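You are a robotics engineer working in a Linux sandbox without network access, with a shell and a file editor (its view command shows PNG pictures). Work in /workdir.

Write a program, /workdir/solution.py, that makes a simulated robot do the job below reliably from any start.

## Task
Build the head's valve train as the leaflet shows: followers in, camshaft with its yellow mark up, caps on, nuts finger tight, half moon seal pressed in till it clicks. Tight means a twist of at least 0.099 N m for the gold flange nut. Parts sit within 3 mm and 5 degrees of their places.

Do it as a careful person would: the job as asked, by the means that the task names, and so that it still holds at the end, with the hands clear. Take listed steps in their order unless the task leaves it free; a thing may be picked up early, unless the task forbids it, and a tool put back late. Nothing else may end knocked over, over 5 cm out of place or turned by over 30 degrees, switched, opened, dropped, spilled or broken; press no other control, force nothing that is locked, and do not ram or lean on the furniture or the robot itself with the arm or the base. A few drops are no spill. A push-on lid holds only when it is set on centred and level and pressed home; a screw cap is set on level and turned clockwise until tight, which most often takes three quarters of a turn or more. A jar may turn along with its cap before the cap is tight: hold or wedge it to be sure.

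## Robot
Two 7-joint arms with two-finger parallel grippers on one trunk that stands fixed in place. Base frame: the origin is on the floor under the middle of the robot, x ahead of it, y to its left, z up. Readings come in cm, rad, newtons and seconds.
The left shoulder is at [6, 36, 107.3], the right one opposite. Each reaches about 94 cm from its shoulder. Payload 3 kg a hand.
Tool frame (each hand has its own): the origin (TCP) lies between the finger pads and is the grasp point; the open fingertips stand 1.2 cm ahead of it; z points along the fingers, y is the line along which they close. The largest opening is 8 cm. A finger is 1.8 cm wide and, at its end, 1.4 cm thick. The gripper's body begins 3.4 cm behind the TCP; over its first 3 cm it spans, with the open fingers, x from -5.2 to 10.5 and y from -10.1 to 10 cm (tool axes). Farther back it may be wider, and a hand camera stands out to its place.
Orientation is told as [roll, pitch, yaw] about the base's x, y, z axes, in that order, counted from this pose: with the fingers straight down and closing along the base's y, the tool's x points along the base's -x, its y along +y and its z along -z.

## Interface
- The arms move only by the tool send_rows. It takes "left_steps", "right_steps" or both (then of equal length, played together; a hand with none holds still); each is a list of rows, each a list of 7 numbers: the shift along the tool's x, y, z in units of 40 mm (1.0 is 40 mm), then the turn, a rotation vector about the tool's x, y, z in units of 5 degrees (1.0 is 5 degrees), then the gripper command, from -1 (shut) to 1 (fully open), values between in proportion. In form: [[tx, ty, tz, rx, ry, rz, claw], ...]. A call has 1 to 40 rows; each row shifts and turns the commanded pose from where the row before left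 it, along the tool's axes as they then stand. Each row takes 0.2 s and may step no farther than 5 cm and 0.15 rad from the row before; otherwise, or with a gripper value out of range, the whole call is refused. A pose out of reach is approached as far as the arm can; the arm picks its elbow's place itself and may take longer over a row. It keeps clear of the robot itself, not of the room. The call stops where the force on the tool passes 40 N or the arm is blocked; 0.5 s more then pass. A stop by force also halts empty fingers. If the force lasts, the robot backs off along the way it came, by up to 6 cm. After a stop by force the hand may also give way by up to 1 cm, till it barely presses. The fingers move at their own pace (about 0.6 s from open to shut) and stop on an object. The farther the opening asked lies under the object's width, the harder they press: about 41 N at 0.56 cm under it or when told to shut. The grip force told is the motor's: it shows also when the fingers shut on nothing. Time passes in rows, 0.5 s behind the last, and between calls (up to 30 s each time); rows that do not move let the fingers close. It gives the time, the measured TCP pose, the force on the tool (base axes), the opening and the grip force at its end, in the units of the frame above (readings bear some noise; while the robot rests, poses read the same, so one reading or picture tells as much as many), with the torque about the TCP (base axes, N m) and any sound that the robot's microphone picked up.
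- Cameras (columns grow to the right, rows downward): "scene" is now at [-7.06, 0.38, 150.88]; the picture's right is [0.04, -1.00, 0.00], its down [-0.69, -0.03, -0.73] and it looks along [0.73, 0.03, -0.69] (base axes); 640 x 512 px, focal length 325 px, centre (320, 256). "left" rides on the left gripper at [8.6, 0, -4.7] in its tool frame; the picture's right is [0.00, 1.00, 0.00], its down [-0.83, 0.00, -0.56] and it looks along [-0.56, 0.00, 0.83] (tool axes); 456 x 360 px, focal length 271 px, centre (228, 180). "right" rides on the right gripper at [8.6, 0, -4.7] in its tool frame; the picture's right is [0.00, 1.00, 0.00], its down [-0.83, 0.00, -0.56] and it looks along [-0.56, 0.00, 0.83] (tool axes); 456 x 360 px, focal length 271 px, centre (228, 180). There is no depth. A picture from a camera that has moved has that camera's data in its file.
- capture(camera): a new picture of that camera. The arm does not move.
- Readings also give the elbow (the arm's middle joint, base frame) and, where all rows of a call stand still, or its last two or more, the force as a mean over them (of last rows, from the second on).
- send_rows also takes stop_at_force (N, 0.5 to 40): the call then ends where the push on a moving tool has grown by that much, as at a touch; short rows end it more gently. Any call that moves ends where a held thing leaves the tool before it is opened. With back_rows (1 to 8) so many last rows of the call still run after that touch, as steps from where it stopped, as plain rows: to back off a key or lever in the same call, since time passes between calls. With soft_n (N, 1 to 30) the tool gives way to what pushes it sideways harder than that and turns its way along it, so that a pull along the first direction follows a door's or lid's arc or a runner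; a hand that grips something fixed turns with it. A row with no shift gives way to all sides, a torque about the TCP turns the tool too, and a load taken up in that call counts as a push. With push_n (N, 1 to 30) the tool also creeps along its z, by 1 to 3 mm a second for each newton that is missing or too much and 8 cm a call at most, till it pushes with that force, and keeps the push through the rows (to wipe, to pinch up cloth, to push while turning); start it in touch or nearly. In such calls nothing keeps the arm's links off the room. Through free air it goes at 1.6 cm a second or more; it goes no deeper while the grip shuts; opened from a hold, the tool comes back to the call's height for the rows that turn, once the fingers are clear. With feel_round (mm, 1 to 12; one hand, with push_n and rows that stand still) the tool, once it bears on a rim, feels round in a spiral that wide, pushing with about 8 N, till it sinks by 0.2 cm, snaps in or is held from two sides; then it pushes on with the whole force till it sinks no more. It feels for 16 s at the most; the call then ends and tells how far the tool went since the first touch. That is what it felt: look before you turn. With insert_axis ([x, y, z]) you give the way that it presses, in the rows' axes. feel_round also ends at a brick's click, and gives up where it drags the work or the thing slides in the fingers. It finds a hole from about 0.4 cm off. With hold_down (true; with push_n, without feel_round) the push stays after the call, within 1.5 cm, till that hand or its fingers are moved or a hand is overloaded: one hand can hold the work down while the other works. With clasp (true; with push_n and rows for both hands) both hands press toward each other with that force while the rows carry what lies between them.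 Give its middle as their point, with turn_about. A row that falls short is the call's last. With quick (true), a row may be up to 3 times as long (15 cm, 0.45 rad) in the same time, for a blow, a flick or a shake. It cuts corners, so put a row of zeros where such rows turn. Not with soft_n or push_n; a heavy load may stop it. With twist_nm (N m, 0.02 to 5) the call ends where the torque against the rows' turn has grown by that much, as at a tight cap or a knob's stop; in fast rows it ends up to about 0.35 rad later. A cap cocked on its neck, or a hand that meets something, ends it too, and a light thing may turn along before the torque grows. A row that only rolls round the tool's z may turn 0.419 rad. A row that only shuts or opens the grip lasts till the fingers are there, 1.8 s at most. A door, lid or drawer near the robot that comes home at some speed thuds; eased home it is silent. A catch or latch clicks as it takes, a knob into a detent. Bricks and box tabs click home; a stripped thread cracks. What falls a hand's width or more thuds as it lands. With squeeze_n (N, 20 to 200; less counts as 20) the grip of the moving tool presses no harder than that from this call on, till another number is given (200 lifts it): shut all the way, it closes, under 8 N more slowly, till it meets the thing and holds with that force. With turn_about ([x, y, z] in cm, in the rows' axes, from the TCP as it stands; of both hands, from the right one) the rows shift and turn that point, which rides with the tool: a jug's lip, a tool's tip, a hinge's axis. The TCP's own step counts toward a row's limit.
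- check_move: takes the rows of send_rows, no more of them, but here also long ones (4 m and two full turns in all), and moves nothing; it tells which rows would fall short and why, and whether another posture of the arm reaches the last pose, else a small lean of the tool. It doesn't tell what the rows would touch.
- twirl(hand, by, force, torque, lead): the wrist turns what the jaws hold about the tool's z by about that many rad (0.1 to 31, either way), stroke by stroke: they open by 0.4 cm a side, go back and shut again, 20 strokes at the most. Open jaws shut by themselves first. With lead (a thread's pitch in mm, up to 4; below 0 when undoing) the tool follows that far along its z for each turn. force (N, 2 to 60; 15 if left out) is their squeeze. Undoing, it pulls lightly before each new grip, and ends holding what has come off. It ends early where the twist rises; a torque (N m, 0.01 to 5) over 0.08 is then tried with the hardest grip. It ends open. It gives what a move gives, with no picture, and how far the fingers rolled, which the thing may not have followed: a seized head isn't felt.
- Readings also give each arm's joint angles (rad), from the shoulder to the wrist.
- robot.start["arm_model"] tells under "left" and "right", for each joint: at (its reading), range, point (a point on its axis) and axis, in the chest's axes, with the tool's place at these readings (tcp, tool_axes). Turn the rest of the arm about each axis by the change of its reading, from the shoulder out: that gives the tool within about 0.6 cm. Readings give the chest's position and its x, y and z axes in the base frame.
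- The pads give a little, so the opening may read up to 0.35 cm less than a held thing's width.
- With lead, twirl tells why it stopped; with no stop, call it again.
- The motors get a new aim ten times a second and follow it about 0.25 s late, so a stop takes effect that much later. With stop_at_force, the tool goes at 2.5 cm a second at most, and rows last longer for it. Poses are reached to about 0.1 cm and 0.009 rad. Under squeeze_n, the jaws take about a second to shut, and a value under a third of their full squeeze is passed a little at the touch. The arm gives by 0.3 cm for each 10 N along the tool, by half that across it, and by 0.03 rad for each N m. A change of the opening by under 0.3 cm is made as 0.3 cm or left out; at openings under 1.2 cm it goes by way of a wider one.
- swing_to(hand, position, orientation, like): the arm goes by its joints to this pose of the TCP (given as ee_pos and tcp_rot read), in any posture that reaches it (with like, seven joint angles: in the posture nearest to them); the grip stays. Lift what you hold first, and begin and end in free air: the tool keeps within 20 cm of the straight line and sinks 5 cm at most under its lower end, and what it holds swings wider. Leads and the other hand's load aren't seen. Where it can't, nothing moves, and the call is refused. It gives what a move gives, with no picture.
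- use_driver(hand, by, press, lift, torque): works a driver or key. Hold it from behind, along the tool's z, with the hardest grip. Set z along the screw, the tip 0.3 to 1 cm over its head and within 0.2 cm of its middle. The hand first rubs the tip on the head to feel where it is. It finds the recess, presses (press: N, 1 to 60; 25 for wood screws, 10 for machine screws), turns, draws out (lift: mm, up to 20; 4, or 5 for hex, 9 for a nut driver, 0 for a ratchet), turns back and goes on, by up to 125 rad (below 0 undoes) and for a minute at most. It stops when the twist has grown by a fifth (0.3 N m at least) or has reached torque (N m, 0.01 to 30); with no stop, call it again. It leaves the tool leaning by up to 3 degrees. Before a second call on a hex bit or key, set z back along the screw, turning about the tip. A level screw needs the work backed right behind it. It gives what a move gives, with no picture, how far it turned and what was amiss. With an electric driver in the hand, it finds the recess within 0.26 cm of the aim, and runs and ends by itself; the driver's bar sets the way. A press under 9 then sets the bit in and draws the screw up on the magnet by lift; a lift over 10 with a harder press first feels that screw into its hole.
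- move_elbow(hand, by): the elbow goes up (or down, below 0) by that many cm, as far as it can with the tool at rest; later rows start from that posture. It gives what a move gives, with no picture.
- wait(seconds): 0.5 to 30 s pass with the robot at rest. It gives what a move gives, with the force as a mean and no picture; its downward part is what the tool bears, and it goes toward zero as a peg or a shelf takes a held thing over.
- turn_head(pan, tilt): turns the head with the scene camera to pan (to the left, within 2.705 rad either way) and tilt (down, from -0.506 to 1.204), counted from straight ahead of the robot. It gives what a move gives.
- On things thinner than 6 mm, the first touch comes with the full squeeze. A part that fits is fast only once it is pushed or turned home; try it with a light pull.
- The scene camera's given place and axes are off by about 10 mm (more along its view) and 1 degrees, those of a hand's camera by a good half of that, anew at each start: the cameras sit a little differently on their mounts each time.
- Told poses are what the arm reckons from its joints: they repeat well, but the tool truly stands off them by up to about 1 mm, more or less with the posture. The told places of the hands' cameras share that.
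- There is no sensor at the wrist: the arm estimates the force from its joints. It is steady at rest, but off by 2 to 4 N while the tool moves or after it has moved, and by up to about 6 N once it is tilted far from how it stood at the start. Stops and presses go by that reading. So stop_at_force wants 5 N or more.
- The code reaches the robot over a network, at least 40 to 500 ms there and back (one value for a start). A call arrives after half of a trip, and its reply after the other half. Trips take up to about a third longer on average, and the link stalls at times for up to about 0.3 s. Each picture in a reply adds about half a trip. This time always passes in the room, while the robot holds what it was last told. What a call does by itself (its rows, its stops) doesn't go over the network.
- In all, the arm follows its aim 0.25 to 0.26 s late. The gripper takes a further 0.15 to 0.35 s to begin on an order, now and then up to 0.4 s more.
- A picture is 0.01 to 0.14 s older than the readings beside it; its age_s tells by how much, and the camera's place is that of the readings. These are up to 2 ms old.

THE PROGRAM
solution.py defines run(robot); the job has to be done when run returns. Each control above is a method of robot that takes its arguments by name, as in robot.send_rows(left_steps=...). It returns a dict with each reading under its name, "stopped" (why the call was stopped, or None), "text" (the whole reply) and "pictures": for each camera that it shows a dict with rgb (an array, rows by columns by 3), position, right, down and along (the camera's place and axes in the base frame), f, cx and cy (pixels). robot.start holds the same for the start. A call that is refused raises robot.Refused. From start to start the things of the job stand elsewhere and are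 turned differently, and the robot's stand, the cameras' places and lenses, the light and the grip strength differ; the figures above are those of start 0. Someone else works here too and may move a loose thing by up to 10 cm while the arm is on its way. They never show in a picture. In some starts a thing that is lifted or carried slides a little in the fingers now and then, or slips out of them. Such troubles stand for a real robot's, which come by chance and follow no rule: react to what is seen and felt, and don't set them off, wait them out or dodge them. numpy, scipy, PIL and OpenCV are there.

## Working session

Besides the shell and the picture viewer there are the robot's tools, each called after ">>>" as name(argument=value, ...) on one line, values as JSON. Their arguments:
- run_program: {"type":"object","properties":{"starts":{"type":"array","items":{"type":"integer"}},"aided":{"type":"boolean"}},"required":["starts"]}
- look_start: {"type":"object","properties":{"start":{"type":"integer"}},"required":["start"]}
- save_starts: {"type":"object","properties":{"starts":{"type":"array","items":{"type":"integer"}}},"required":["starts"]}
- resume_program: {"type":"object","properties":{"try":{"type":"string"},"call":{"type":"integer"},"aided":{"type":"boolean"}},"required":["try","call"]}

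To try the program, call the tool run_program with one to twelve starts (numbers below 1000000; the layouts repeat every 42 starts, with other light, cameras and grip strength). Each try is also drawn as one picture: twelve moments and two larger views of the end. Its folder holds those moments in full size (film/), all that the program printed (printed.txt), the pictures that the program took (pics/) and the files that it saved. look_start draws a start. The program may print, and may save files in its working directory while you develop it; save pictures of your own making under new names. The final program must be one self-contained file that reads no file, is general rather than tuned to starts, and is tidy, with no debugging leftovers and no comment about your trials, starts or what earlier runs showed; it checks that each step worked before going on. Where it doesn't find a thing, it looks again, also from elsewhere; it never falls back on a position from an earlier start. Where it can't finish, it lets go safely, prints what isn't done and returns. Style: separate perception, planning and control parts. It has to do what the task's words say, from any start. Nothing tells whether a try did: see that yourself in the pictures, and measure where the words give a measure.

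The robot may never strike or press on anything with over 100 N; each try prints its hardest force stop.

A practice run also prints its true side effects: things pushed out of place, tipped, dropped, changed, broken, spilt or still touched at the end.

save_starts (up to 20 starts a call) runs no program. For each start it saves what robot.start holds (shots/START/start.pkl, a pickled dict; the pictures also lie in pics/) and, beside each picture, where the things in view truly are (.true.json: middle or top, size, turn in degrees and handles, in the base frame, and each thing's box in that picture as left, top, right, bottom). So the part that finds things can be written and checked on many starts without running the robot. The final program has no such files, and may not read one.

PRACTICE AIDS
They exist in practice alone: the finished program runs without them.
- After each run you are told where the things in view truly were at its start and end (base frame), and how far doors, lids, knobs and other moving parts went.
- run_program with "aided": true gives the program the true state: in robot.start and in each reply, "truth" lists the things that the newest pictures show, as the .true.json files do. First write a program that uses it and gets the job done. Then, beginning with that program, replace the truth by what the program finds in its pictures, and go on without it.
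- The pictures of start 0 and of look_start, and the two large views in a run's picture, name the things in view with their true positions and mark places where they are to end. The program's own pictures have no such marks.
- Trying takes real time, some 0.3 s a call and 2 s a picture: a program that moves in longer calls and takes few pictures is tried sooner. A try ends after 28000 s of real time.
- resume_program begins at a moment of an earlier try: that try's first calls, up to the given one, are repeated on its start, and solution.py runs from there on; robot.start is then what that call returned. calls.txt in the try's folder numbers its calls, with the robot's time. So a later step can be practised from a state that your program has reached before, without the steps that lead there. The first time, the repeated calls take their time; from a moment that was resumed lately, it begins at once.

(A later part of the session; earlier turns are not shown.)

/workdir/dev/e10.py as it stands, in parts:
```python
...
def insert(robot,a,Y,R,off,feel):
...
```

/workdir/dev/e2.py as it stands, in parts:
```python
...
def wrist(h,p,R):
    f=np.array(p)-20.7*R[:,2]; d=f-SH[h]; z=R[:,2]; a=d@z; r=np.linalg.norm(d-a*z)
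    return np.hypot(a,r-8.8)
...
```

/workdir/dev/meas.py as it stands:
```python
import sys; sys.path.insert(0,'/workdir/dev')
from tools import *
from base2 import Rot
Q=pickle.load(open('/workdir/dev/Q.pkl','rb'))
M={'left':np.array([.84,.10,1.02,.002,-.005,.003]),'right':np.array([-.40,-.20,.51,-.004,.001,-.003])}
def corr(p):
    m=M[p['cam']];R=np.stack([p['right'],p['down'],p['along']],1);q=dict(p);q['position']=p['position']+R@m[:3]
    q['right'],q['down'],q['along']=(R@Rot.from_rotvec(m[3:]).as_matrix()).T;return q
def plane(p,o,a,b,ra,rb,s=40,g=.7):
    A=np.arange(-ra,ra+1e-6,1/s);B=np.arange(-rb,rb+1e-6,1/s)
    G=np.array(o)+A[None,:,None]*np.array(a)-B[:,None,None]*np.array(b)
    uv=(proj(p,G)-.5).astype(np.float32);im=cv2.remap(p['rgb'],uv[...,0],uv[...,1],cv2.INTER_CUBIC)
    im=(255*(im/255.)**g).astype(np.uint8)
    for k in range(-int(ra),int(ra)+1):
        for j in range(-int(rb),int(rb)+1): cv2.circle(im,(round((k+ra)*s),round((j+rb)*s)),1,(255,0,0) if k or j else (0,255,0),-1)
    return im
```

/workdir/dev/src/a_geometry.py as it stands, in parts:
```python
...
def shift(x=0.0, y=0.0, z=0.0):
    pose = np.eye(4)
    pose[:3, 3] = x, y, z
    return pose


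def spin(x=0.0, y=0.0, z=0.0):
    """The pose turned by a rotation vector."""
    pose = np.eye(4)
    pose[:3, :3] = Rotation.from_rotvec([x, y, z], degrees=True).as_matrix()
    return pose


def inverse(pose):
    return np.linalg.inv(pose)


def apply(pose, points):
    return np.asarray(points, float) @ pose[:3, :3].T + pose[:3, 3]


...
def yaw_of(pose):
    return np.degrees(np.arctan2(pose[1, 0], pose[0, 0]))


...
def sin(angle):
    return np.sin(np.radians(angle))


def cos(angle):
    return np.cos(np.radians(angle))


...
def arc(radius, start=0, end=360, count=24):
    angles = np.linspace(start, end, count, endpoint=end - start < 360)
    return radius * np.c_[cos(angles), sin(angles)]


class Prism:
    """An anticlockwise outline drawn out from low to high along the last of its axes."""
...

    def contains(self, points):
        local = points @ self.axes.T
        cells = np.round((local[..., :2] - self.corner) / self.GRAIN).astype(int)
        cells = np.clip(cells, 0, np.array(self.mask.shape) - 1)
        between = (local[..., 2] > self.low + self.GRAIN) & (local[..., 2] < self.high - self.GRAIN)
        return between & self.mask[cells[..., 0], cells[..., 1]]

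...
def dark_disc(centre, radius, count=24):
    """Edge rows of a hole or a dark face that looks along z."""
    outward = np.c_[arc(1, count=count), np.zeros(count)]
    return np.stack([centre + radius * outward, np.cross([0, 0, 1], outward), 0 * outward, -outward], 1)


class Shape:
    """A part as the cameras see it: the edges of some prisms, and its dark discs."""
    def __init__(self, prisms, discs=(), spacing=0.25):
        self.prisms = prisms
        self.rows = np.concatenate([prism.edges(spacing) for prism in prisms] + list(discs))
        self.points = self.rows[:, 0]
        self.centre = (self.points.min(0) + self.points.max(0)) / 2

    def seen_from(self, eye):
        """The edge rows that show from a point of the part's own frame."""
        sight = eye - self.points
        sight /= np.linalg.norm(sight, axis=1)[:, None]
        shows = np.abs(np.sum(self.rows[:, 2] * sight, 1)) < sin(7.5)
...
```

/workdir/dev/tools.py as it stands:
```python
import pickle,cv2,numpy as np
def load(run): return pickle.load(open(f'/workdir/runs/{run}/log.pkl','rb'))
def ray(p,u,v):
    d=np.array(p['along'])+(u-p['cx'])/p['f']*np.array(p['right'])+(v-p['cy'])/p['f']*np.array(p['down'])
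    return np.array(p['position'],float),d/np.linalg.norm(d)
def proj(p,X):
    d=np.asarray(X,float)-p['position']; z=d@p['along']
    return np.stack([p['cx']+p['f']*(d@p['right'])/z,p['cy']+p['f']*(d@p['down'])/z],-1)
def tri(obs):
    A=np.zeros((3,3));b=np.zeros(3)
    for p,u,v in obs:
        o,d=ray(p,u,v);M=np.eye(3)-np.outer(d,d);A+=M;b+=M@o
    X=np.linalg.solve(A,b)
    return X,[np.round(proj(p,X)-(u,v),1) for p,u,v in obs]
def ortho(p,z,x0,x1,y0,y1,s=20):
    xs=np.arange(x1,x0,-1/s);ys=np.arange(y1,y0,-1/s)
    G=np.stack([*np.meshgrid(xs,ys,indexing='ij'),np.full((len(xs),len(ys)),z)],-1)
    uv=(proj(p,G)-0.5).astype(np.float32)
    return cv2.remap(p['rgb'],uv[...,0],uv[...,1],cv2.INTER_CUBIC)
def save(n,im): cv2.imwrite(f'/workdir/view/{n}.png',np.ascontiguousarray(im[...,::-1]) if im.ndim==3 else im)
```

View /workdir/view/a.png

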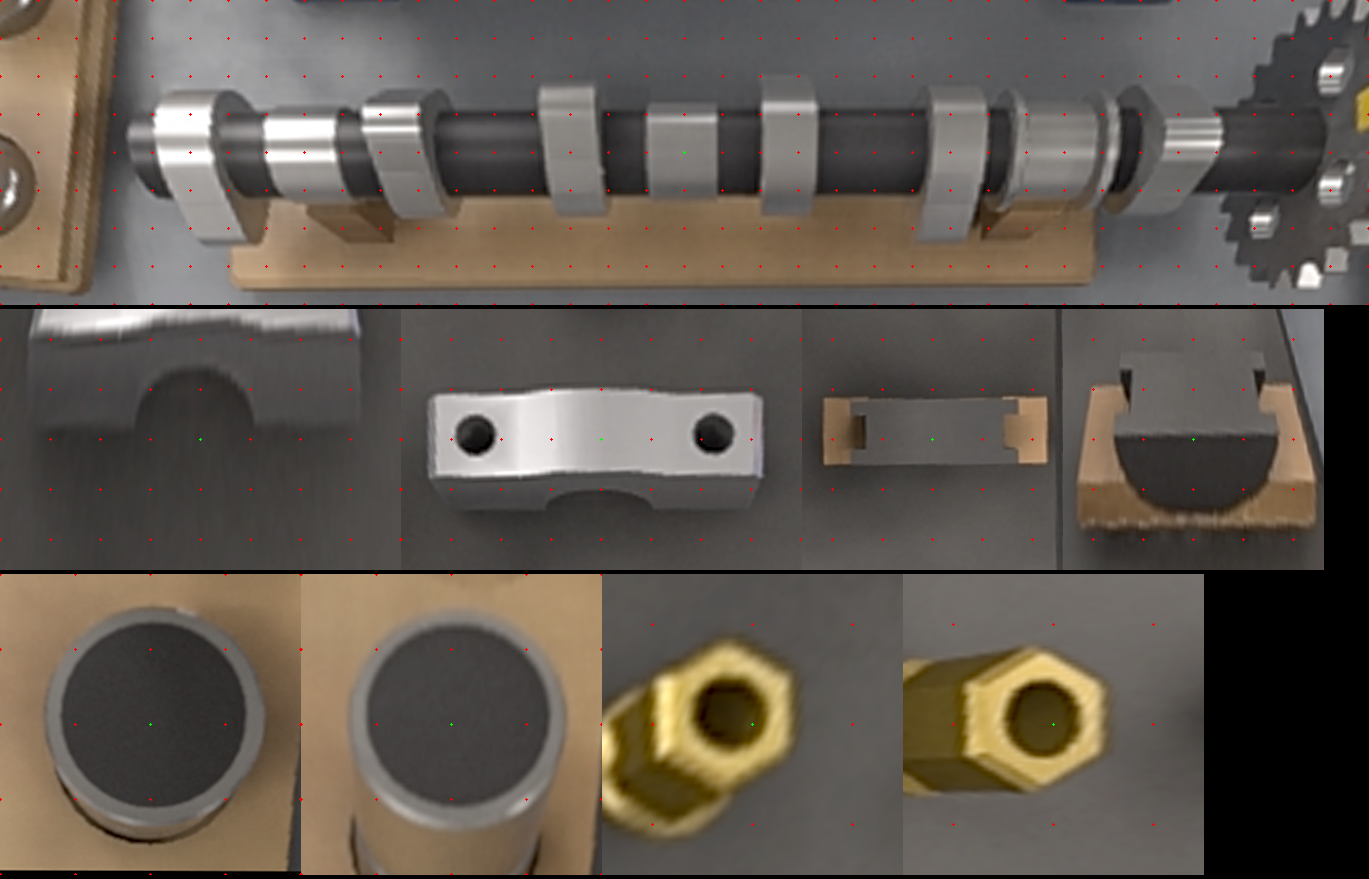

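```bash
cd /workdir/dev/src; cat > b_things.py <<'EOF'


# The head's frame lies on the camshaft's axis at the middle bearing, with z up,
# y toward the seal's end and x across, away from the robot.
BORES = (12.15, 6.85, 2.65, -2.65, -6.85, -12.15)
BEARINGS = (0.0, 9.5, -9.5)
STUD_X, STUD_TOP = 2.4, 3.1
NOTCH_Y = 15.07
BENCH_Z, FLOOR_Z = -12.05, -2.55
BOLT_HOLES = np.array([[x, y, -2.25] for x in (-4.16, 4.16) for y in (-13.58, -4.76, 4.76, 13.58)])
BOLT_HOLE_RADIUS = 0.5

# Obstacles are blocks of (middle x, middle y, half x, half y, top) in their owner's frame.
HEAD_BLOCKS = (
    [(0, 0, 6.2, 15.4, FLOOR_Z), (0, 0, 7.4, 14, FLOOR_Z)]
    + [(x, y, 1.05, 1.05, z) for x, y, z in BOLT_HOLES]
    + [(side * 5.85, 0, 0.35, 15.4, 0) for side in (-1, 1)]
    + [(0, side * NOTCH_Y, 6.2, 0.3, 0) for side in (-1, 1)]
    + [(0, side * 11.3, 9.3, 2.0, BENCH_Z + 2.5) for side in (-1, 1)]
    + [(0, y, 3.35, 0.8, 0) for y in BEARINGS]
    + [(x, y, 0.4, 0.4, STUD_TOP) for x in (-STUD_X, STUD_X) for y in BEARINGS])
LEAFLET_BLOCKS = [(22 + step, 0, 11, 21, 1.5 * max(0, step - 3)) for step in range(0, 20, 2)]
REST_BLOCKS = [(0, 0, 3.6, 13.5, -3.3), (0, 9.5, 2.6, 1, 0), (0, -9.5, 2.6, 1, 0)]

SPROCKET_Y, MARK_RADIUS = -16.45, 3.1


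@dataclass(eq=False)
class Kind:
    """A sort of part. Its frame is the one in which it is built in, with z up."""

    name: str
    shape: Shape
    blocks: list
    symmetry: int
    postures: list


def follower_kind():
    shape = Shape([Prism(arc(1.5), 0, 2.6)], [dark_disc([0, 0, 2.6], 1.24, 48)])
    return Kind("follower", shape, [(0, 0, 1.4, 1.4, 2.6)], 15, [spin(), spin(y=90), spin(y=180)])


def camshaft_kind():
    stretches = [(1.1, SPROCKET_Y, 14.0), (3.1, SPROCKET_Y - 0.35, SPROCKET_Y + 0.35)]
    stretches += [(1.2, y - 0.9, y + 0.9) for y in BEARINGS]
    stretches += [(1.6, y - 0.7, y + 0.7) for y in BORES]
    stretches += [(1.55, y - 0.15, y + 0.15) for y in (-8.35, -10.65)]
    shape = Shape([Prism(arc(radius), low, high, "zxy") for radius, low, high in stretches], spacing=0.4)
    blocks = [(0, -1.2, 1.2, 15.2, 1.2), (0, SPROCKET_Y, 3.4, 0.6, 3.5)] + [(0, y, 2.0, 0.7, 1.9) for y in BORES]
    return Kind("camshaft", shape, blocks, 360, [spin()])


def cap_kind():
    top = [(3.35, 0), (3.35, 1.85), (3.2, 2), (1.7, 2), (0.8, 2.12), (-0.8, 2.12), (-1.7, 2), (-3.2, 2), (-3.35, 1.85)]
    outline = np.vstack([top, [(-3.35, 0)], arc(1.2, 180, 0, 12)])
    shape = Shape([Prism(outline, -0.8, 0.8, "xzy")], [dark_disc([x, 0, 2], 0.42) for x in (-STUD_X, STUD_X)])
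    return Kind("cap", shape, [(0, 0, 3.4, 0.8, 2.1)], 180, [spin(), spin(x=90), spin(x=180)])


def nut_kind():
    prisms = [Prism(arc(0.75, count=6), 0.15, 1.1), Prism(arc(0.75), 0, 0.15)]
    shape = Shape(prisms, [dark_disc([0, 0, z], 0.38) for z in (0, 1.1)], spacing=0.12)
    return Kind("nut", shape, [(0, 0, 0.7, 0.7, 1.1)], 60, [spin(), spin(x=90), spin(x=180)])


def seal_kind():
    layers = [(1.67, -0.62, -0.35), (1.4, -0.35, 0.35), (1.67, 0.35, 0.62)]
    shape = Shape([Prism(arc(radius, 180, 360, 13), low, high, "xzy") for radius, low, high in layers], spacing=0.15)
    return Kind("seal", shape, [(0, 0, 1.7, 0.6, 0)], 180, [spin(), spin(x=90), spin(x=180)])


FOLLOWER, CAMSHAFT, CAP, NUT, SEAL = follower_kind(), camshaft_kind(), cap_kind(), nut_kind(), seal_kind()

CAMERA_MOUNT = shift(8.6, 0, -4.7) @ spin(y=-34.17) @ spin(z=90)
EOF
cat > c_perception.py <<'EOF'


# ============================================================================
# Perception: the hand cameras, the head's place and the parts' poses
# ============================================================================

FINGER_ROWS = 80


class View:
    """A hand camera's picture, with the pose that the camera had."""

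    def __init__(self, picture, tool, mount):
        self.rgb = picture["rgb"].astype(np.float32)
        self.focal = picture["f"]
        self.middle = np.array([picture["cx"], picture["cy"]]) - 0.5
        self.tool, self.mount = tool, mount
        self.edges = edge_field(self.rgb)

    @property
    def eye(self):
        return (self.tool @ self.mount)[:3, 3]

    def project(self, points, mount=None):
        local = apply(inverse(self.tool @ (self.mount if mount is None else mount)), points)
        return self.middle + self.focal * local[..., :2] / np.maximum(local[..., 2:], 1e-3)

    def point_at(self, pixel, level):
        """Where the line of sight through a pixel meets a level plane."""
        sight = (self.tool @ self.mount)[:3, :3] @ [*(pixel - self.middle), self.focal]
        return self.eye + sight * (level - self.eye[2]) / sight[2]

    def shows(self, pixels, margin=2, bottom=0):
        rows, columns = self.rgb.shape[:2]
        return np.all((pixels >= margin) & (pixels < [columns - margin, rows - margin - bottom]), -1)

    def colours(self, points):
        return sample(self.rgb, self.project(points))

    def plan(self, centre, radius, scale):
        """The level plane round a point as seen from above: colours, points, and which are in view."""
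        steps = np.arange(-round(radius * scale), round(radius * scale) + 1) / scale
        points = centre + np.stack([*np.meshgrid(steps, steps), np.zeros((len(steps),) * 2)], -1)
        pixels = self.project(points)
        return sample(self.rgb, pixels), points, self.shows(pixels, bottom=FINGER_ROWS)


def sample(image, pixels):
    if image.ndim == 3:
        return np.stack([sample(image[..., channel], pixels) for channel in range(3)], -1)
    return map_coordinates(image, [pixels[..., 1], pixels[..., 0]], order=1, mode="nearest")


def edge_field(rgb):
    """Gradients as complex numbers that point to the brighter side: about 1 on a clear edge, 0 beside it."""
    smooth = cv2.GaussianBlur(rgb, (0, 0), 0.8)
    slopes = (cv2.Scharr(smooth, -1, 1, 0) + 1j * cv2.Scharr(smooth, -1, 0, 1)) / 32
    slope = np.take_along_axis(slopes, np.abs(slopes).argmax(2)[..., None], 2)[..., 0]
    strength = np.abs(slope).astype(np.float32)
    grain = 0.3 + 1.5 * np.percentile(strength[strength > 0], 30)
    return slope / (cv2.dilate(strength, np.ones((5, 5), np.uint8)) + grain)


def edge_profiles(shape, pose, view, offsets):
    """The shape's visible edge points, their normals in the picture, and the evidence along these."""
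    rows = shape.seen_from(apply(inverse(pose), view.eye))
    rows = rows[view.shows(view.project(apply(pose, rows[:, 0])))]
    points = apply(pose, rows[:, 0])
    pixels = view.project(points)
    along, darker = ((view.project(points + 0.01 * rows[:, k] @ pose[:3, :3].T) - pixels) @ [1, 1j] for k in (1, 3))
    normals = 1j * along / np.abs(along)
    sides = -np.sign((darker * normals.conj()).real) * rows[:, 3].any(1)
    spots = (pixels @ [1, 1j])[:, None] + offsets * normals[:, None]
    slopes = sample(view.edges, np.stack([spots.real, spots.imag], -1)) * normals.conj()[:, None]
    evidence = np.maximum(slopes.real ** 2 - 3 * slopes.imag ** 2, 0) * (slopes.real * sides[:, None] >= 0)
    return points, np.c_[normals.real, normals.imag], evidence, 1.0 + np.abs(sides)


def agreement(shape, pose, view):
    """The share of the shape's edges that the picture bears out."""
    _, _, evidence, weights = edge_profiles(shape, pose, view, np.array([-0.7, 0, 0.7]))
    return np.average(evidence.max(1), weights=weights) if len(weights) > 20 else 0.0


def moved(pose, pivot, motion):
    """The pose after a motion of (shift, rotation vector) about a point."""
    return shift(*pivot + motion[:3]) @ spin(*motion[3:]) @ shift(*-pivot) @ pose


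def align(shape, pose, views, freedoms):
    """Fits a shape to the pictures; each freedom is a motion as large as the doubt about it."""
    freedoms = np.array(freedoms, float)
    offsets = np.arange(-24, 24.1, 0.5)
    trials = np.random.default_rng(0).uniform(-1, 1, (2500, len(freedoms)))
    for width in (1, 0.5, 0.25, 0.1, 0.04):
        pivot = apply(pose, shape.centre)
        votes = np.zeros(len(trials))
        for view in views:
            points, normals, evidence, weights = edge_profiles(shape, pose, view, offsets)
            if len(points) == 0:
                continue
            steps = [view.project(apply(moved(np.eye(4), pivot, 0.01 * motion), points)) for motion in freedoms]
            gains = 100 * width * np.sum((np.array(steps) - view.project(points)) * normals, 2)
            blur = np.sqrt(np.mean(gains ** 2) * len(freedoms)) / len(trials) ** (1 / len(freedoms))
            evidence = gaussian_filter1d(evidence, 0.5 + 2 * blur, axis=1)
            cells = np.clip(np.round(2 * (trials @ gains - offsets[0])).astype(int), 0, len(offsets) - 1)
            votes += evidence[np.arange(len(points)), cells] @ weights
        best = trials[np.argsort(votes)[-1 if width > 0.2 else -8:]].mean(0)
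        pose = moved(pose, pivot, width * best @ freedoms)
    return pose
EOF
cat > /workdir/dev/lib.py <<'EOF'
import sys,glob,pickle,json,os
_src=''.join(open(f).read() for f in sorted(glob.glob('/workdir/dev/src/*.py')))
exec(compile(_src,'/workdir/dev/all.py','exec'))
open('/workdir/dev/all.py','w').write(_src)
np.set_printoptions(precision=3,suppress=True,linewidth=170)
def save(n,im): cv2.imwrite(f'/workdir/view/{n}.png',np.ascontiguousarray(im[...,::-1]).astype(np.uint8) if im.ndim==3 else im)
def camview(p):
    T=np.eye(4); T[:3,:3]=Rotation.from_matrix(np.stack([p['right'],p['down'],p['along']],1)).as_matrix(); T[:3,3]=p['position']
    return View(p,T,np.eye(4))
def overlay(shape,pose,view,size=340,g=.7,text='',draw=True,pad=1.25):
    rows=shape.seen_from(apply(inverse(pose),view.eye)); uv=view.project(apply(pose,rows[:,0]))
    c=(uv.min(0)+uv.max(0))/2; h=min(240,(uv.max(0)-uv.min(0)).max()/2*pad+4); k=size/2/h
    M=np.array([[k,0,size/2-k*c[0]],[0,k,size/2-k*c[1]]])
    im=cv2.warpAffine(view.rgb,M,(size,size),flags=cv2.INTER_CUBIC); im=(255*(np.clip(im,0,255)/255)**g).astype(np.uint8)
    if draw:
        for u in uv*k+M[:,2]: cv2.circle(im,(int(round(u[0])),int(round(u[1]))),1 if size>250 else 0,(255,0,0),-1)
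    cv2.putText(im,text,(3,14),0,.45,(0,255,0),1); return im
def grid(ims,cols,n='a'):
    ims=list(ims)
    while len(ims)%cols: ims.append(0*ims[0])
    save(n,np.vstack([np.hstack(ims[i:i+cols]) for i in range(0,len(ims),cols)]))
EOF
cd /workdir; python - <<'EOF'
import sys,time; sys.path.insert(0,'dev')
from meas import Q,corr,load
from lib import *
print(CAMERA_MOUNT)
V={k:camview(p) for k,p in Q.items()}
L=[camview(corr(p)) for p in load('017_start0')];S=[camview(corr(p)) for p in load('016_start0')];F=[camview(corr(p)) for p in load('014_start0')]
fr=lambda d,a:[[d,0,0,0,0,0],[0,d,0,0,0,0],[0,0,d,0,0,0],[0,0,0,0,0,a]]
ims=[]
for kind,pose,views in [(CAP,shift(79.7,-27.9,72.8)@spin(z=88),[V['S0'],V['S1'],V['S3'],L[9]]),(SEAL,shift(86.2,-28.1,74.55)@spin(z=-2),[S[0],S[1],S[3],S[4]]),
   (NUT,shift(65.9,-27.5,72.8)@spin(z=-2),[V['C0'],V['C1']]),(FOLLOWER,shift(70.5,20.8,73),[F[12],F[8]]),(CAMSHAFT,shift(64.5,.4,76.2),[V['C0'],V['C1'],V['C2'],L[0]])]:
    t=time.time(); p=align(kind.shape,pose@shift(.2,-.2,.2),views,fr(.5,8 if kind is not CAMSHAFT else 2)); print(kind.name,len(kind.shape.rows),p[:3,3],yaw_of(p),[round(agreement(kind.shape,p,v),2) for v in views],time.time()-t)
    ims+=[overlay(kind.shape,p,v) for v in views]
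grid(ims,4)
EOF
```

```text
[[ 0.    -0.827 -0.562  8.6  ]
 [ 1.     0.     0.     0.   ]
 [ 0.    -0.562  0.827 -4.7  ]
 [ 0.     0.     0.     1.   ]]
cap 322 [ 79.788 -27.797  72.808] 88.25328409629131 [np.float64(0.64), np.float64(0.63), np.float64(0.65), np.float64(0.72)] 0.125870943069458
seal 435 [ 86.27  -27.977  74.577] -1.6629477359789724 [np.float64(0.24), np.float64(0.3), np.float64(0.3), np.float64(0.18)] 0.19169402122497559
nut 288 [ 66.474 -27.946  72.937] 3.1890739860008366 [np.float64(0.23), 0.0] 0.05768322944641113
follower 384 [70.593 20.774 73.022] 10.7466139507473 [np.float64(0.52), np.float64(0.66)] 0.06988930702209473
camshaft 3408 [64.537  0.382 76.131] 0.36280170087352187 [np.float64(0.32), np.float64(0.29), np.float64(0.27), np.float64(0.36)] 0.8784234523773193
```

View /workdir/view/a.png

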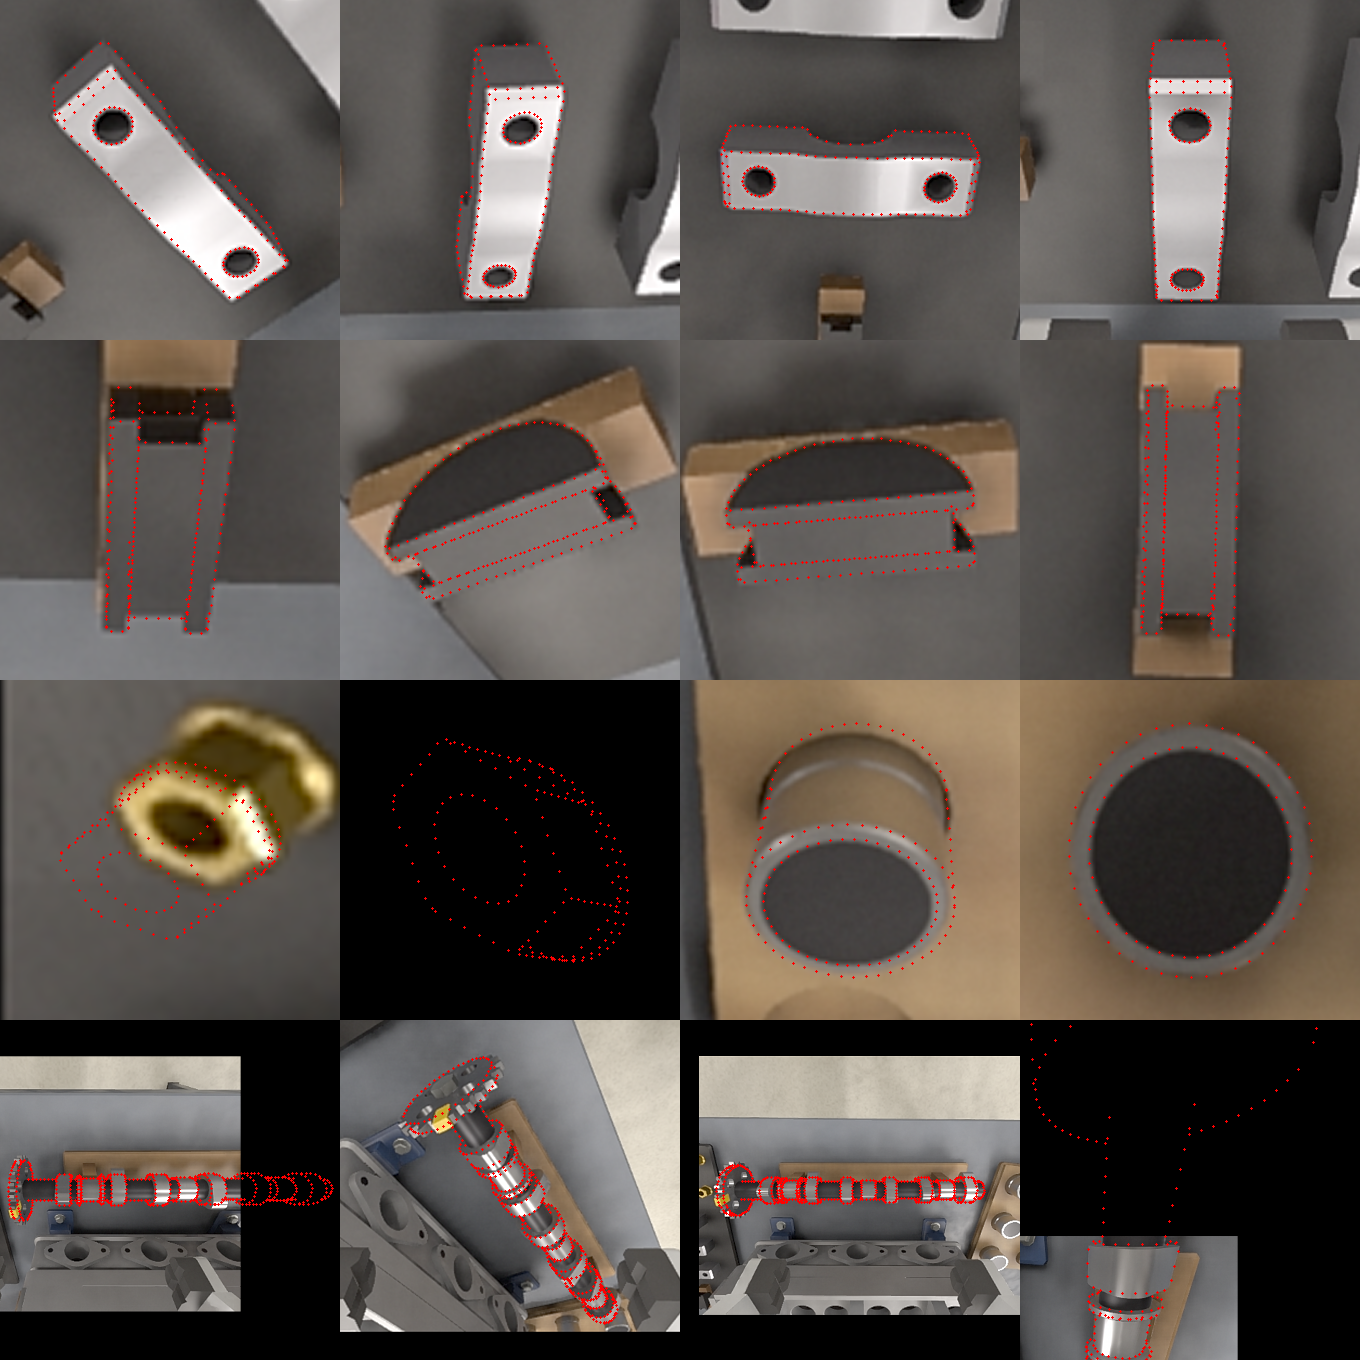

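```bash
cd /workdir/dev/src; python - <<'EOF'
s=open('b_things.py').read()
a=s.index('@dataclass(eq=False)'); 
s=s[:a]+'''@dataclass(eq=False)
class Kind:
    """A sort of part. Its frame has the axes of the head's when it is built in.

    It looks the same after a turn by symmetry about its z.
    """

    name: str
    shape: Shape
    symmetry: int


def follower_shape():
    return Shape([Prism(arc(1.5), 0, 2.55)], [dark_disc([0, 0, 2.6], 1.24, 48)])


def camshaft_shape():
    stretches = [(1.1, SPROCKET_Y, 14.0), (3.1, SPROCKET_Y - 0.35, SPROCKET_Y + 0.35)]
    stretches += [(1.2, y - 0.9, y + 0.9) for y in BEARINGS]
    stretches += [(1.6, y - 0.7, y + 0.7) for y in BORES]
    stretches += [(1.55, y - 0.15, y + 0.15) for y in (-8.35, -10.65)]
    return Shape([Prism(arc(radius), low, high, "zxy") for radius, low, high in stretches], spacing=0.4)


def cap_shape():
    back = [(3.35, 0), (3.35, 1.9), (1.7, 2), (0.8, 2.12), (-0.8, 2.12), (-1.7, 2), (-3.35, 1.9), (-3.35, 0)]
    body = Prism(np.vstack([back, arc(1.2, 180, 0, 12)]), -0.8, 0.8, "xzy")
    return Shape([body], [dark_disc([x, 0, 2], 0.42) for x in (-STUD_X, STUD_X)])


def nut_shape():
    prisms = [Prism(arc(0.75, count=6), 0.15, 1.05), Prism(arc(0.78), 0, 0.15)]
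    return Shape(prisms, [dark_disc([0, 0, z], 0.38) for z in (0, 1.1)], spacing=0.12)


def seal_shape():
    layers = [(1.67, -0.6, -0.35), (1.4, -0.35, 0.35), (1.67, 0.35, 0.6)]
    shape = Shape([Prism(arc(radius, 180, 360, 13), low, high, "xzy") for radius, low, high in layers], spacing=0.15)
    flush = np.all(np.abs(shape.points) < [1.38, 0.4, 0.01], 1)
    shape.rows = shape.rows[~flush]
    return shape


FOLLOWER = Kind("follower", follower_shape(), 15)
CAMSHAFT = Kind("camshaft", camshaft_shape(), 360)
CAP = Kind("cap", cap_shape(), 180)
NUT = Kind("nut", nut_shape(), 60)
SEAL = Kind("seal", seal_shape(), 180)


@dataclass(eq=False)
class Part:
    kind: Kind
    pose: np.ndarray
    fitted: bool = False

    @property
    def centre(self):
        return apply(self.pose, self.kind.shape.centre)

    @property
    def foot(self):
        return apply(self.pose, self.kind.shape.points)[:, 2].min()


def resting(kind, posture, x, y, level):
    """The pose of a part that lies in this posture with its middle over x, y."""
    middle = apply(posture, kind.shape.centre)
    return shift(x - middle[0], y - middle[1], level - Part(kind, posture).foot) @ posture


def box_points(x, y, z, spacing=0.9):
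    """Points on the faces of a box that is given by its three spans."""
    ticks = [np.linspace(low, high, int(np.ceil(abs(high - low) / spacing)) + 1) for low, high in (x, y, z)]
    points = np.stack(np.meshgrid(*ticks), -1).reshape(-1, 3)
    return points[np.any((points == [x[0], y[0], z[0]]) | (points == [x[1], y[1], z[1]]), 1)]


# The hand in its tool frame: body, rear tab, camera and wrist.
CAMERA_MOUNT = shift(8.6, 0, -4.7) @ spin(y=-34.17) @ spin(z=90)
HAND_BODY = np.vstack([
    box_points((-1.95, 1.95), (-10.1, 10.1), (-7, -3.4), 1.0),
    box_points((-3.1, 3.1), (-10.1, 10.1), (-11, -7), 2.1),
    box_points((-5.2, -3.1), (-1.8, 1.8), (-7, -4.5)),
    box_points((2, 9.5), (-1.8, 1.8), (-6, -4.7)),
    box_points((9.5, 10.8), (-1.8, 1.8), (-8, -6)),
    box_points((-4.8, 4.8), (-9, 4.8), (-22, -11), 2.4)])


def finger_points(opening):
    finger = np.vstack([box_points((-0.9, 0.9), (0, 1.4), (-0.6, 1.2)),
                        box_points((-1.1, 1.1), (0, 2.0), (-1.8, -0.9)),
                        box_points((-1.1, 1.1), (0, 2.7), (-3.4, -2.2))]) + [0, opening / 2, 0]
    return np.vstack([finger, finger * [1, -1, 1]])
'''
open('b_things.py','w').write(s)
s=open('a_geometry.py').read()
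s=s.replace('''        self.points = self.rows[:, 0]
        self.centre = (self.points.min(0) + self.points.max(0)) / 2
''','''        self.centre = (self.points.min(0) + self.points.max(0)) / 2

    @property
    def points(self):
        return self.rows[:, 0]
''')
s=s.replace('''    def contains(self, points):''','''    @property
    def corners(self):
        return np.array([[*corner, level] for corner in self.outline for level in (self.low, self.high)]) @ self.axes

    def contains(self, points):''')
open('a_geometry.py','w').write(s)
EOF
cat > d_finding.py <<'EOF'


def peaks(scores, apart, floor, count):
    """Row and column of the highest local maxima."""
    highest = cv2.dilate(scores, np.ones((2 * apart + 1,) * 2, np.uint8))
    cells = np.argwhere((scores >= highest) & (scores > floor))
    return cells[np.argsort(-scores[tuple(cells.T)])[:count]]


def bolt_holes_near(view, centre, radius, floor):
    """Points of a level plane that look like one of the head's bolt holes, the best first."""
    scale = 10
    colours, points, shown = view.plan(centre, radius, scale)
    distance = np.hypot(*np.mgrid[-9:10, -9:10]) / scale
    template = np.clip((distance - BOLT_HOLE_RADIUS) * 6 + 0.5, 0, 1).astype(np.float32)
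    scores = np.pad(cv2.matchTemplate(colours.mean(2), template, cv2.TM_CCOEFF_NORMED), 9) * shown
    return points[tuple(peaks(scores, 8, floor, 40).T)]


def find_head(view):
    """A first pose of the head from the pattern of its bolt holes, or None."""
    best, most = None, 5
    pattern = BOLT_HOLES[:, 0] + 1j * BOLT_HOLES[:, 1]
    for depth in (22, 28, 35):
        below = view.eye - [0, 0, depth]
        spots = (bolt_holes_near(view, below, 0.9 * depth, 0.7) - below) @ [1, 1j, 0]
        for (a, b), row in itertools.product(itertools.permutations(spots, 2), range(4)):
            factor = (b - a) / (pattern[row + 4] - pattern[row])
            if not 0.85 < abs(factor) < 1.15 or factor.real < 0:
                continue
            gaps = np.abs((a + factor * (pattern - pattern[row]))[:, None] - spots)
            met = gaps.min(1) < 0.9
            if met.sum() > most:
                factor, middle = np.polyfit(pattern[met], spots[gaps.argmin(1)[met]], 1)
                place = view.eye + np.array([middle.real, middle.imag, -depth]) / abs(factor)
                best = shift(*place) @ spin(z=np.angle(factor, deg=True)) @ shift(z=-BOLT_HOLES[0, 2])
                most = met.sum()
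    return best


def bolt_hole_pixel(view, near, doubt):
    """The pixel of the middle of the bolt hole near a point, or None if no round hole shows there."""
    grey = view.rgb.mean(2)
    outward = np.c_[arc(1, count=32), np.zeros(32)]
    circle = np.c_[outward[:, :2], np.ones(32)]
    radii = np.linspace(0.25, 0.8, 23)
    for centre in bolt_holes_near(view, near, doubt + 1, 0.75)[:2]:
        for _ in range(3):
            rise = np.maximum(np.diff(sample(grey, view.project(centre + radii[:, None] * outward[:, None]))), 0) ** 2
            rim = rise @ (radii[1:] + radii[:-1]) / 2 / (rise.sum(1) + 1e-6)
            fit = np.linalg.lstsq(circle, rim, rcond=None)[0]
            centre = centre + [fit[0], fit[1], 0]
        if np.std(rim - circle @ fit) < 0.025 and abs(fit[2] - BOLT_HOLE_RADIUS) < 0.1:
            return view.project(centre)
    return None


class Calibration:
    """Fits the head's pose and the camera's place on the hand to the bolt holes in several views."""

    PRIOR = np.array([5, 5, 5, 10, 0.7, 0.7, 0.7, 0.7, 0.7, 0.7])
    WOBBLE = np.array([0.03, 0.03, 0.03, 0.06, 0.06, 0.06])

    def __init__(self, head):
        self.first, self.head, self.mount = head, head, CAMERA_MOUNT
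        self.sightings = []
        self.misfit = np.inf

    def add(self, view):
        view.mount = self.mount
        doubt = 3.0 if len(self.sightings) < 3 else 1.0
        pixels = [bolt_hole_pixel(view, hole, doubt) for hole in apply(self.head, BOLT_HOLES)]
        seen = [k for k, pixel in enumerate(pixels) if pixel is not None]
        if len(seen) >= 3:
            self.sightings.append((view, BOLT_HOLES[seen], np.array([pixels[k] for k in seen])))
            self.solve()

    def poses(self, values):
        head = self.first @ shift(*values[:3]) @ spin(z=values[3])
        return head, CAMERA_MOUNT @ shift(*values[4:7]) @ spin(*values[7:10])

    def misses(self, values):
        head, mount = self.poses(values)
        return np.concatenate([
            (view.project(apply(head, holes), mount @ shift(*wobble[:3]) @ spin(*wobble[3:])) - pixels).ravel()
            for (view, holes, pixels), wobble in zip(self.sightings, values[10:].reshape(-1, 6))])

    def solve(self):
        spread = np.r_[self.PRIOR, np.tile(self.WOBBLE, len(self.sightings))]
        values = least_squares(lambda v: np.r_[self.misses(v) / 0.2, v / spread], 0 * spread, loss="soft_l1").x
        self.head, self.mount = self.poses(values)
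        self.misfit = np.median(np.abs(self.misses(values)))


def loose_freedoms(sideways, height, turn):
    return np.eye(6)[[0, 1, 2, 5]] * np.array([sideways, sideways, height, turn])[:, None]


def gold_share(colours):
    red, green, blue = np.moveaxis(colours + 4, -1, 0)
    return np.mean((blue < 0.62 * green) & (green > 0.68 * red) & (green < 1.05 * red))


def colour_fits(kind, pose, view):
    """Whether the picture has the part's colour where the part would be."""
    shape = kind.shape
    rows = shape.seen_from(apply(inverse(pose), view.eye))
    colours = view.colours(apply(pose, shape.centre + 0.7 * (rows[:, 0] - shape.centre)))
    if kind is NUT:
        return gold_share(colours) > 0.6
    if kind is SEAL:
        usual = np.median(colours, 0)
        return usual.max() < 1.35 * usual.min() + 5 and usual.mean() < np.percentile(view.rgb, 85)
    return True


def likeness(kind, pose, views):
    """How well some pictures show a part in this pose, from 0 to 1."""
    return np.mean([agreement(kind.shape, pose, view) * colour_fits(kind, pose, view) for view in views])


def spot_parts(kind, posture, view, centre, radius, count):
    """Poses round a point of a level surface where the picture might show such a part."""
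    scale = 5 if kind is CAMSHAFT else 9
    shape = kind.shape
    size = np.linalg.norm(shape.points - shape.centre, axis=1).max()
    upright = posture[2, 2] > 0.99
    span = kind.symmetry if upright else 360
    yaws = np.arange(0, span, min(15, np.degrees(1.6 / scale / size)))
    level = resting(kind, posture, *centre)
    level = np.percentile(apply(level, shape.seen_from(apply(inverse(level), view.eye))[:, 0])[:, 2], 70)
    colours, points, shown = view.plan(np.r_[centre[:2], level], radius + size, scale)
    field = edge_field(colours) * shown
    half = int(size * scale * 1.3) + 3
    scores = []
    for yaw in yaws:
        pose = resting(kind, spin(z=yaw) @ posture, *centre)
        rows = shape.seen_from(apply(inverse(pose), view.eye))
        spots, ahead, darker = (
            on_level(apply(pose, rows[:, 0] + 0.01 * step), view.eye, level) - (centre[0] + 1j * centre[1])
            for step in (0, rows[:, 1], rows[:, 3]))
        normals = 1j * (ahead - spots) / np.abs(ahead - spots)
        bright = -normals * np.sign(((darker - spots) * normals.conj()).real) * rows[:, 3].any(1)
        cells = np.clip(np.round(np.c_[spots.imag, spots.real] * scale).astype(int) + half, 0, 2 * half)
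        score = correlate(field ** 2, cells, normals ** 2, half) + correlate(field, cells, bright, half)
        scores.append(score / (len(rows) + np.abs(bright).sum()))
    best = np.max(scores, 0) * (np.linalg.norm(points[..., :2] - centre[:2], axis=2) < radius)
    return [resting(kind, spin(z=yaws[np.argmax([score[row, column] for score in scores])]) @ posture,
                    *points[row, column, :2], centre[2])
            for row, column in peaks(best.astype(np.float32), scale, 0.05, count)]


def on_level(points, eye, level):
    """Where the lines from the eye through points meet a level plane, as x + iy."""
    return (eye + (points - eye) * ((level - eye[2]) / (points[:, 2:] - eye[2]))) @ [1, 1j, 0]


def correlate(field, cells, values, half):
    kernel = np.zeros((2 * half + 1,) * 2, complex)
    np.add.at(kernel, tuple(cells.T), values)
    return sum(cv2.filter2D(part(field).astype(np.float32), -1, part(kernel).astype(np.float32))
               for part in (np.real, np.imag))


def mark_angle(pose, views):
    """By how much a camshaft is rolled about its y away from this pose, or None if its mark does not show."""
    angles = np.arange(-120.0, 120.0, 0.5)
    found = []
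    for view in views:
        ring = np.c_[MARK_RADIUS * sin(angles), np.full(len(angles), SPROCKET_Y), MARK_RADIUS * cos(angles)]
        red, green, blue = np.moveaxis(view.colours(apply(pose, ring)) + 4, -1, 0)
        facing = (ring * [1, 0, 1]) @ apply(inverse(pose), view.eye) > 0
        yellow = (blue < 0.5 * green) & (green > 0.65 * red) & (green > 60) & facing
        if 8 < yellow.sum() and np.ptp(angles[yellow]) < 35:
            found.append(angles[yellow].mean())
    return np.mean(found) if found else None


def bare_spots(views):
    """Places on the bench top where the pictures show nothing standing, with the room round each."""
    scale = 4
    plans = [view.plan(np.array([0, 0, BENCH_Z]), 45, scale) for view in views]
    points = plans[0][1]
    by_head = (np.abs(points[..., 0]) < 12) & (np.abs(points[..., 1]) < 21)
    by_head &= (np.abs(points[..., 0]) > 9) | (np.abs(points[..., 1]) > 17.5)
    bare = np.zeros(points.shape[:2], bool)
    for colours, _, shown in plans:
        tones = np.log(cv2.GaussianBlur(colours, (0, 0), 1) + 8)
        slope = np.hypot(cv2.Sobel(tones, -1, 1, 0), cv2.Sobel(tones, -1, 0, 1)).max(2) / 8 * scale
        smooth = shown & (slope < 0.3)
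        if np.sum(smooth & by_head) > 100:
            change = tones - np.median(tones[smooth & by_head], 0)
            bare |= smooth & (np.ptp(change, axis=2) < 0.1) & (np.abs(change.mean(2)) < 0.8)
    room = cv2.distanceTransform(bare.astype(np.uint8), cv2.DIST_L2, 5) / scale
    return np.c_[points[..., :2].reshape(-1, 2), room.ravel()][room.ravel() > 1.5]
EOF
```

```text
(no output)
```

```bash
cd /workdir; wc -l dev/src/*.py; python -c "
import sys; sys.path.insert(0,'dev')
from lib import *
print(len(HAND_BODY),len(finger_points(3)),[len(k.shape.rows) for k in (FOLLOWER,CAMSHAFT,CAP,NUT,SEAL)])"; sed -n 1,40p dev/src/b_things.py
```

```text
  149 dev/src/a_geometry.py
  121 dev/src/b_things.py
  110 dev/src/c_perception.py
  195 dev/src/d_finding.py
  575 total
882 204 [384, 3408, 314, 288, 361]


# The head's frame lies on the camshaft's axis at the middle bearing, with z up,
# y toward the seal's end and x across, away from the robot.
BORES = (12.15, 6.85, 2.65, -2.65, -6.85, -12.15)
BEARINGS = (0.0, 9.5, -9.5)
STUD_X, STUD_TOP = 2.4, 3.1
NOTCH_Y = 15.07
BENCH_Z, FLOOR_Z = -12.05, -2.55
BOLT_HOLES = np.array([[x, y, -2.25] for x in (-4.16, 4.16) for y in (-13.58, -4.76, 4.76, 13.58)])
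BOLT_HOLE_RADIUS = 0.5

# Obstacles are blocks of (middle x, middle y, half x, half y, top) in their owner's frame.
HEAD_BLOCKS = (
    [(0, 0, 6.2, 15.4, FLOOR_Z), (0, 0, 7.4, 14, FLOOR_Z)]
    + [(x, y, 1.05, 1.05, z) for x, y, z in BOLT_HOLES]
    + [(side * 5.85, 0, 0.35, 15.4, 0) for side in (-1, 1)]
    + [(0, side * NOTCH_Y, 6.2, 0.3, 0) for side in (-1, 1)]
    + [(0, side * 11.3, 9.3, 2.0, BENCH_Z + 2.5) for side in (-1, 1)]
    + [(0, y, 3.35, 0.8, 0) for y in BEARINGS]
    + [(x, y, 0.4, 0.4, STUD_TOP) for x in (-STUD_X, STUD_X) for y in BEARINGS])
LEAFLET_BLOCKS = [(22 + step, 0, 11, 21, 1.5 * max(0, step - 3)) for step in range(0, 20, 2)]
REST_BLOCKS = [(0, 0, 3.6, 13.5, -3.3), (0, 9.5, 2.6, 1, 0), (0, -9.5, 2.6, 1, 0)]

SPROCKET_Y, MARK_RADIUS = -16.45, 3.1


@dataclass(eq=False)
class Kind:
    """A sort of part. Its frame has the axes of the head's when it is built in.

    It looks the same after a turn by symmetry about its z.
    """

    name: str
    shape: Shape
    symmetry: int


def follower_shape():
```

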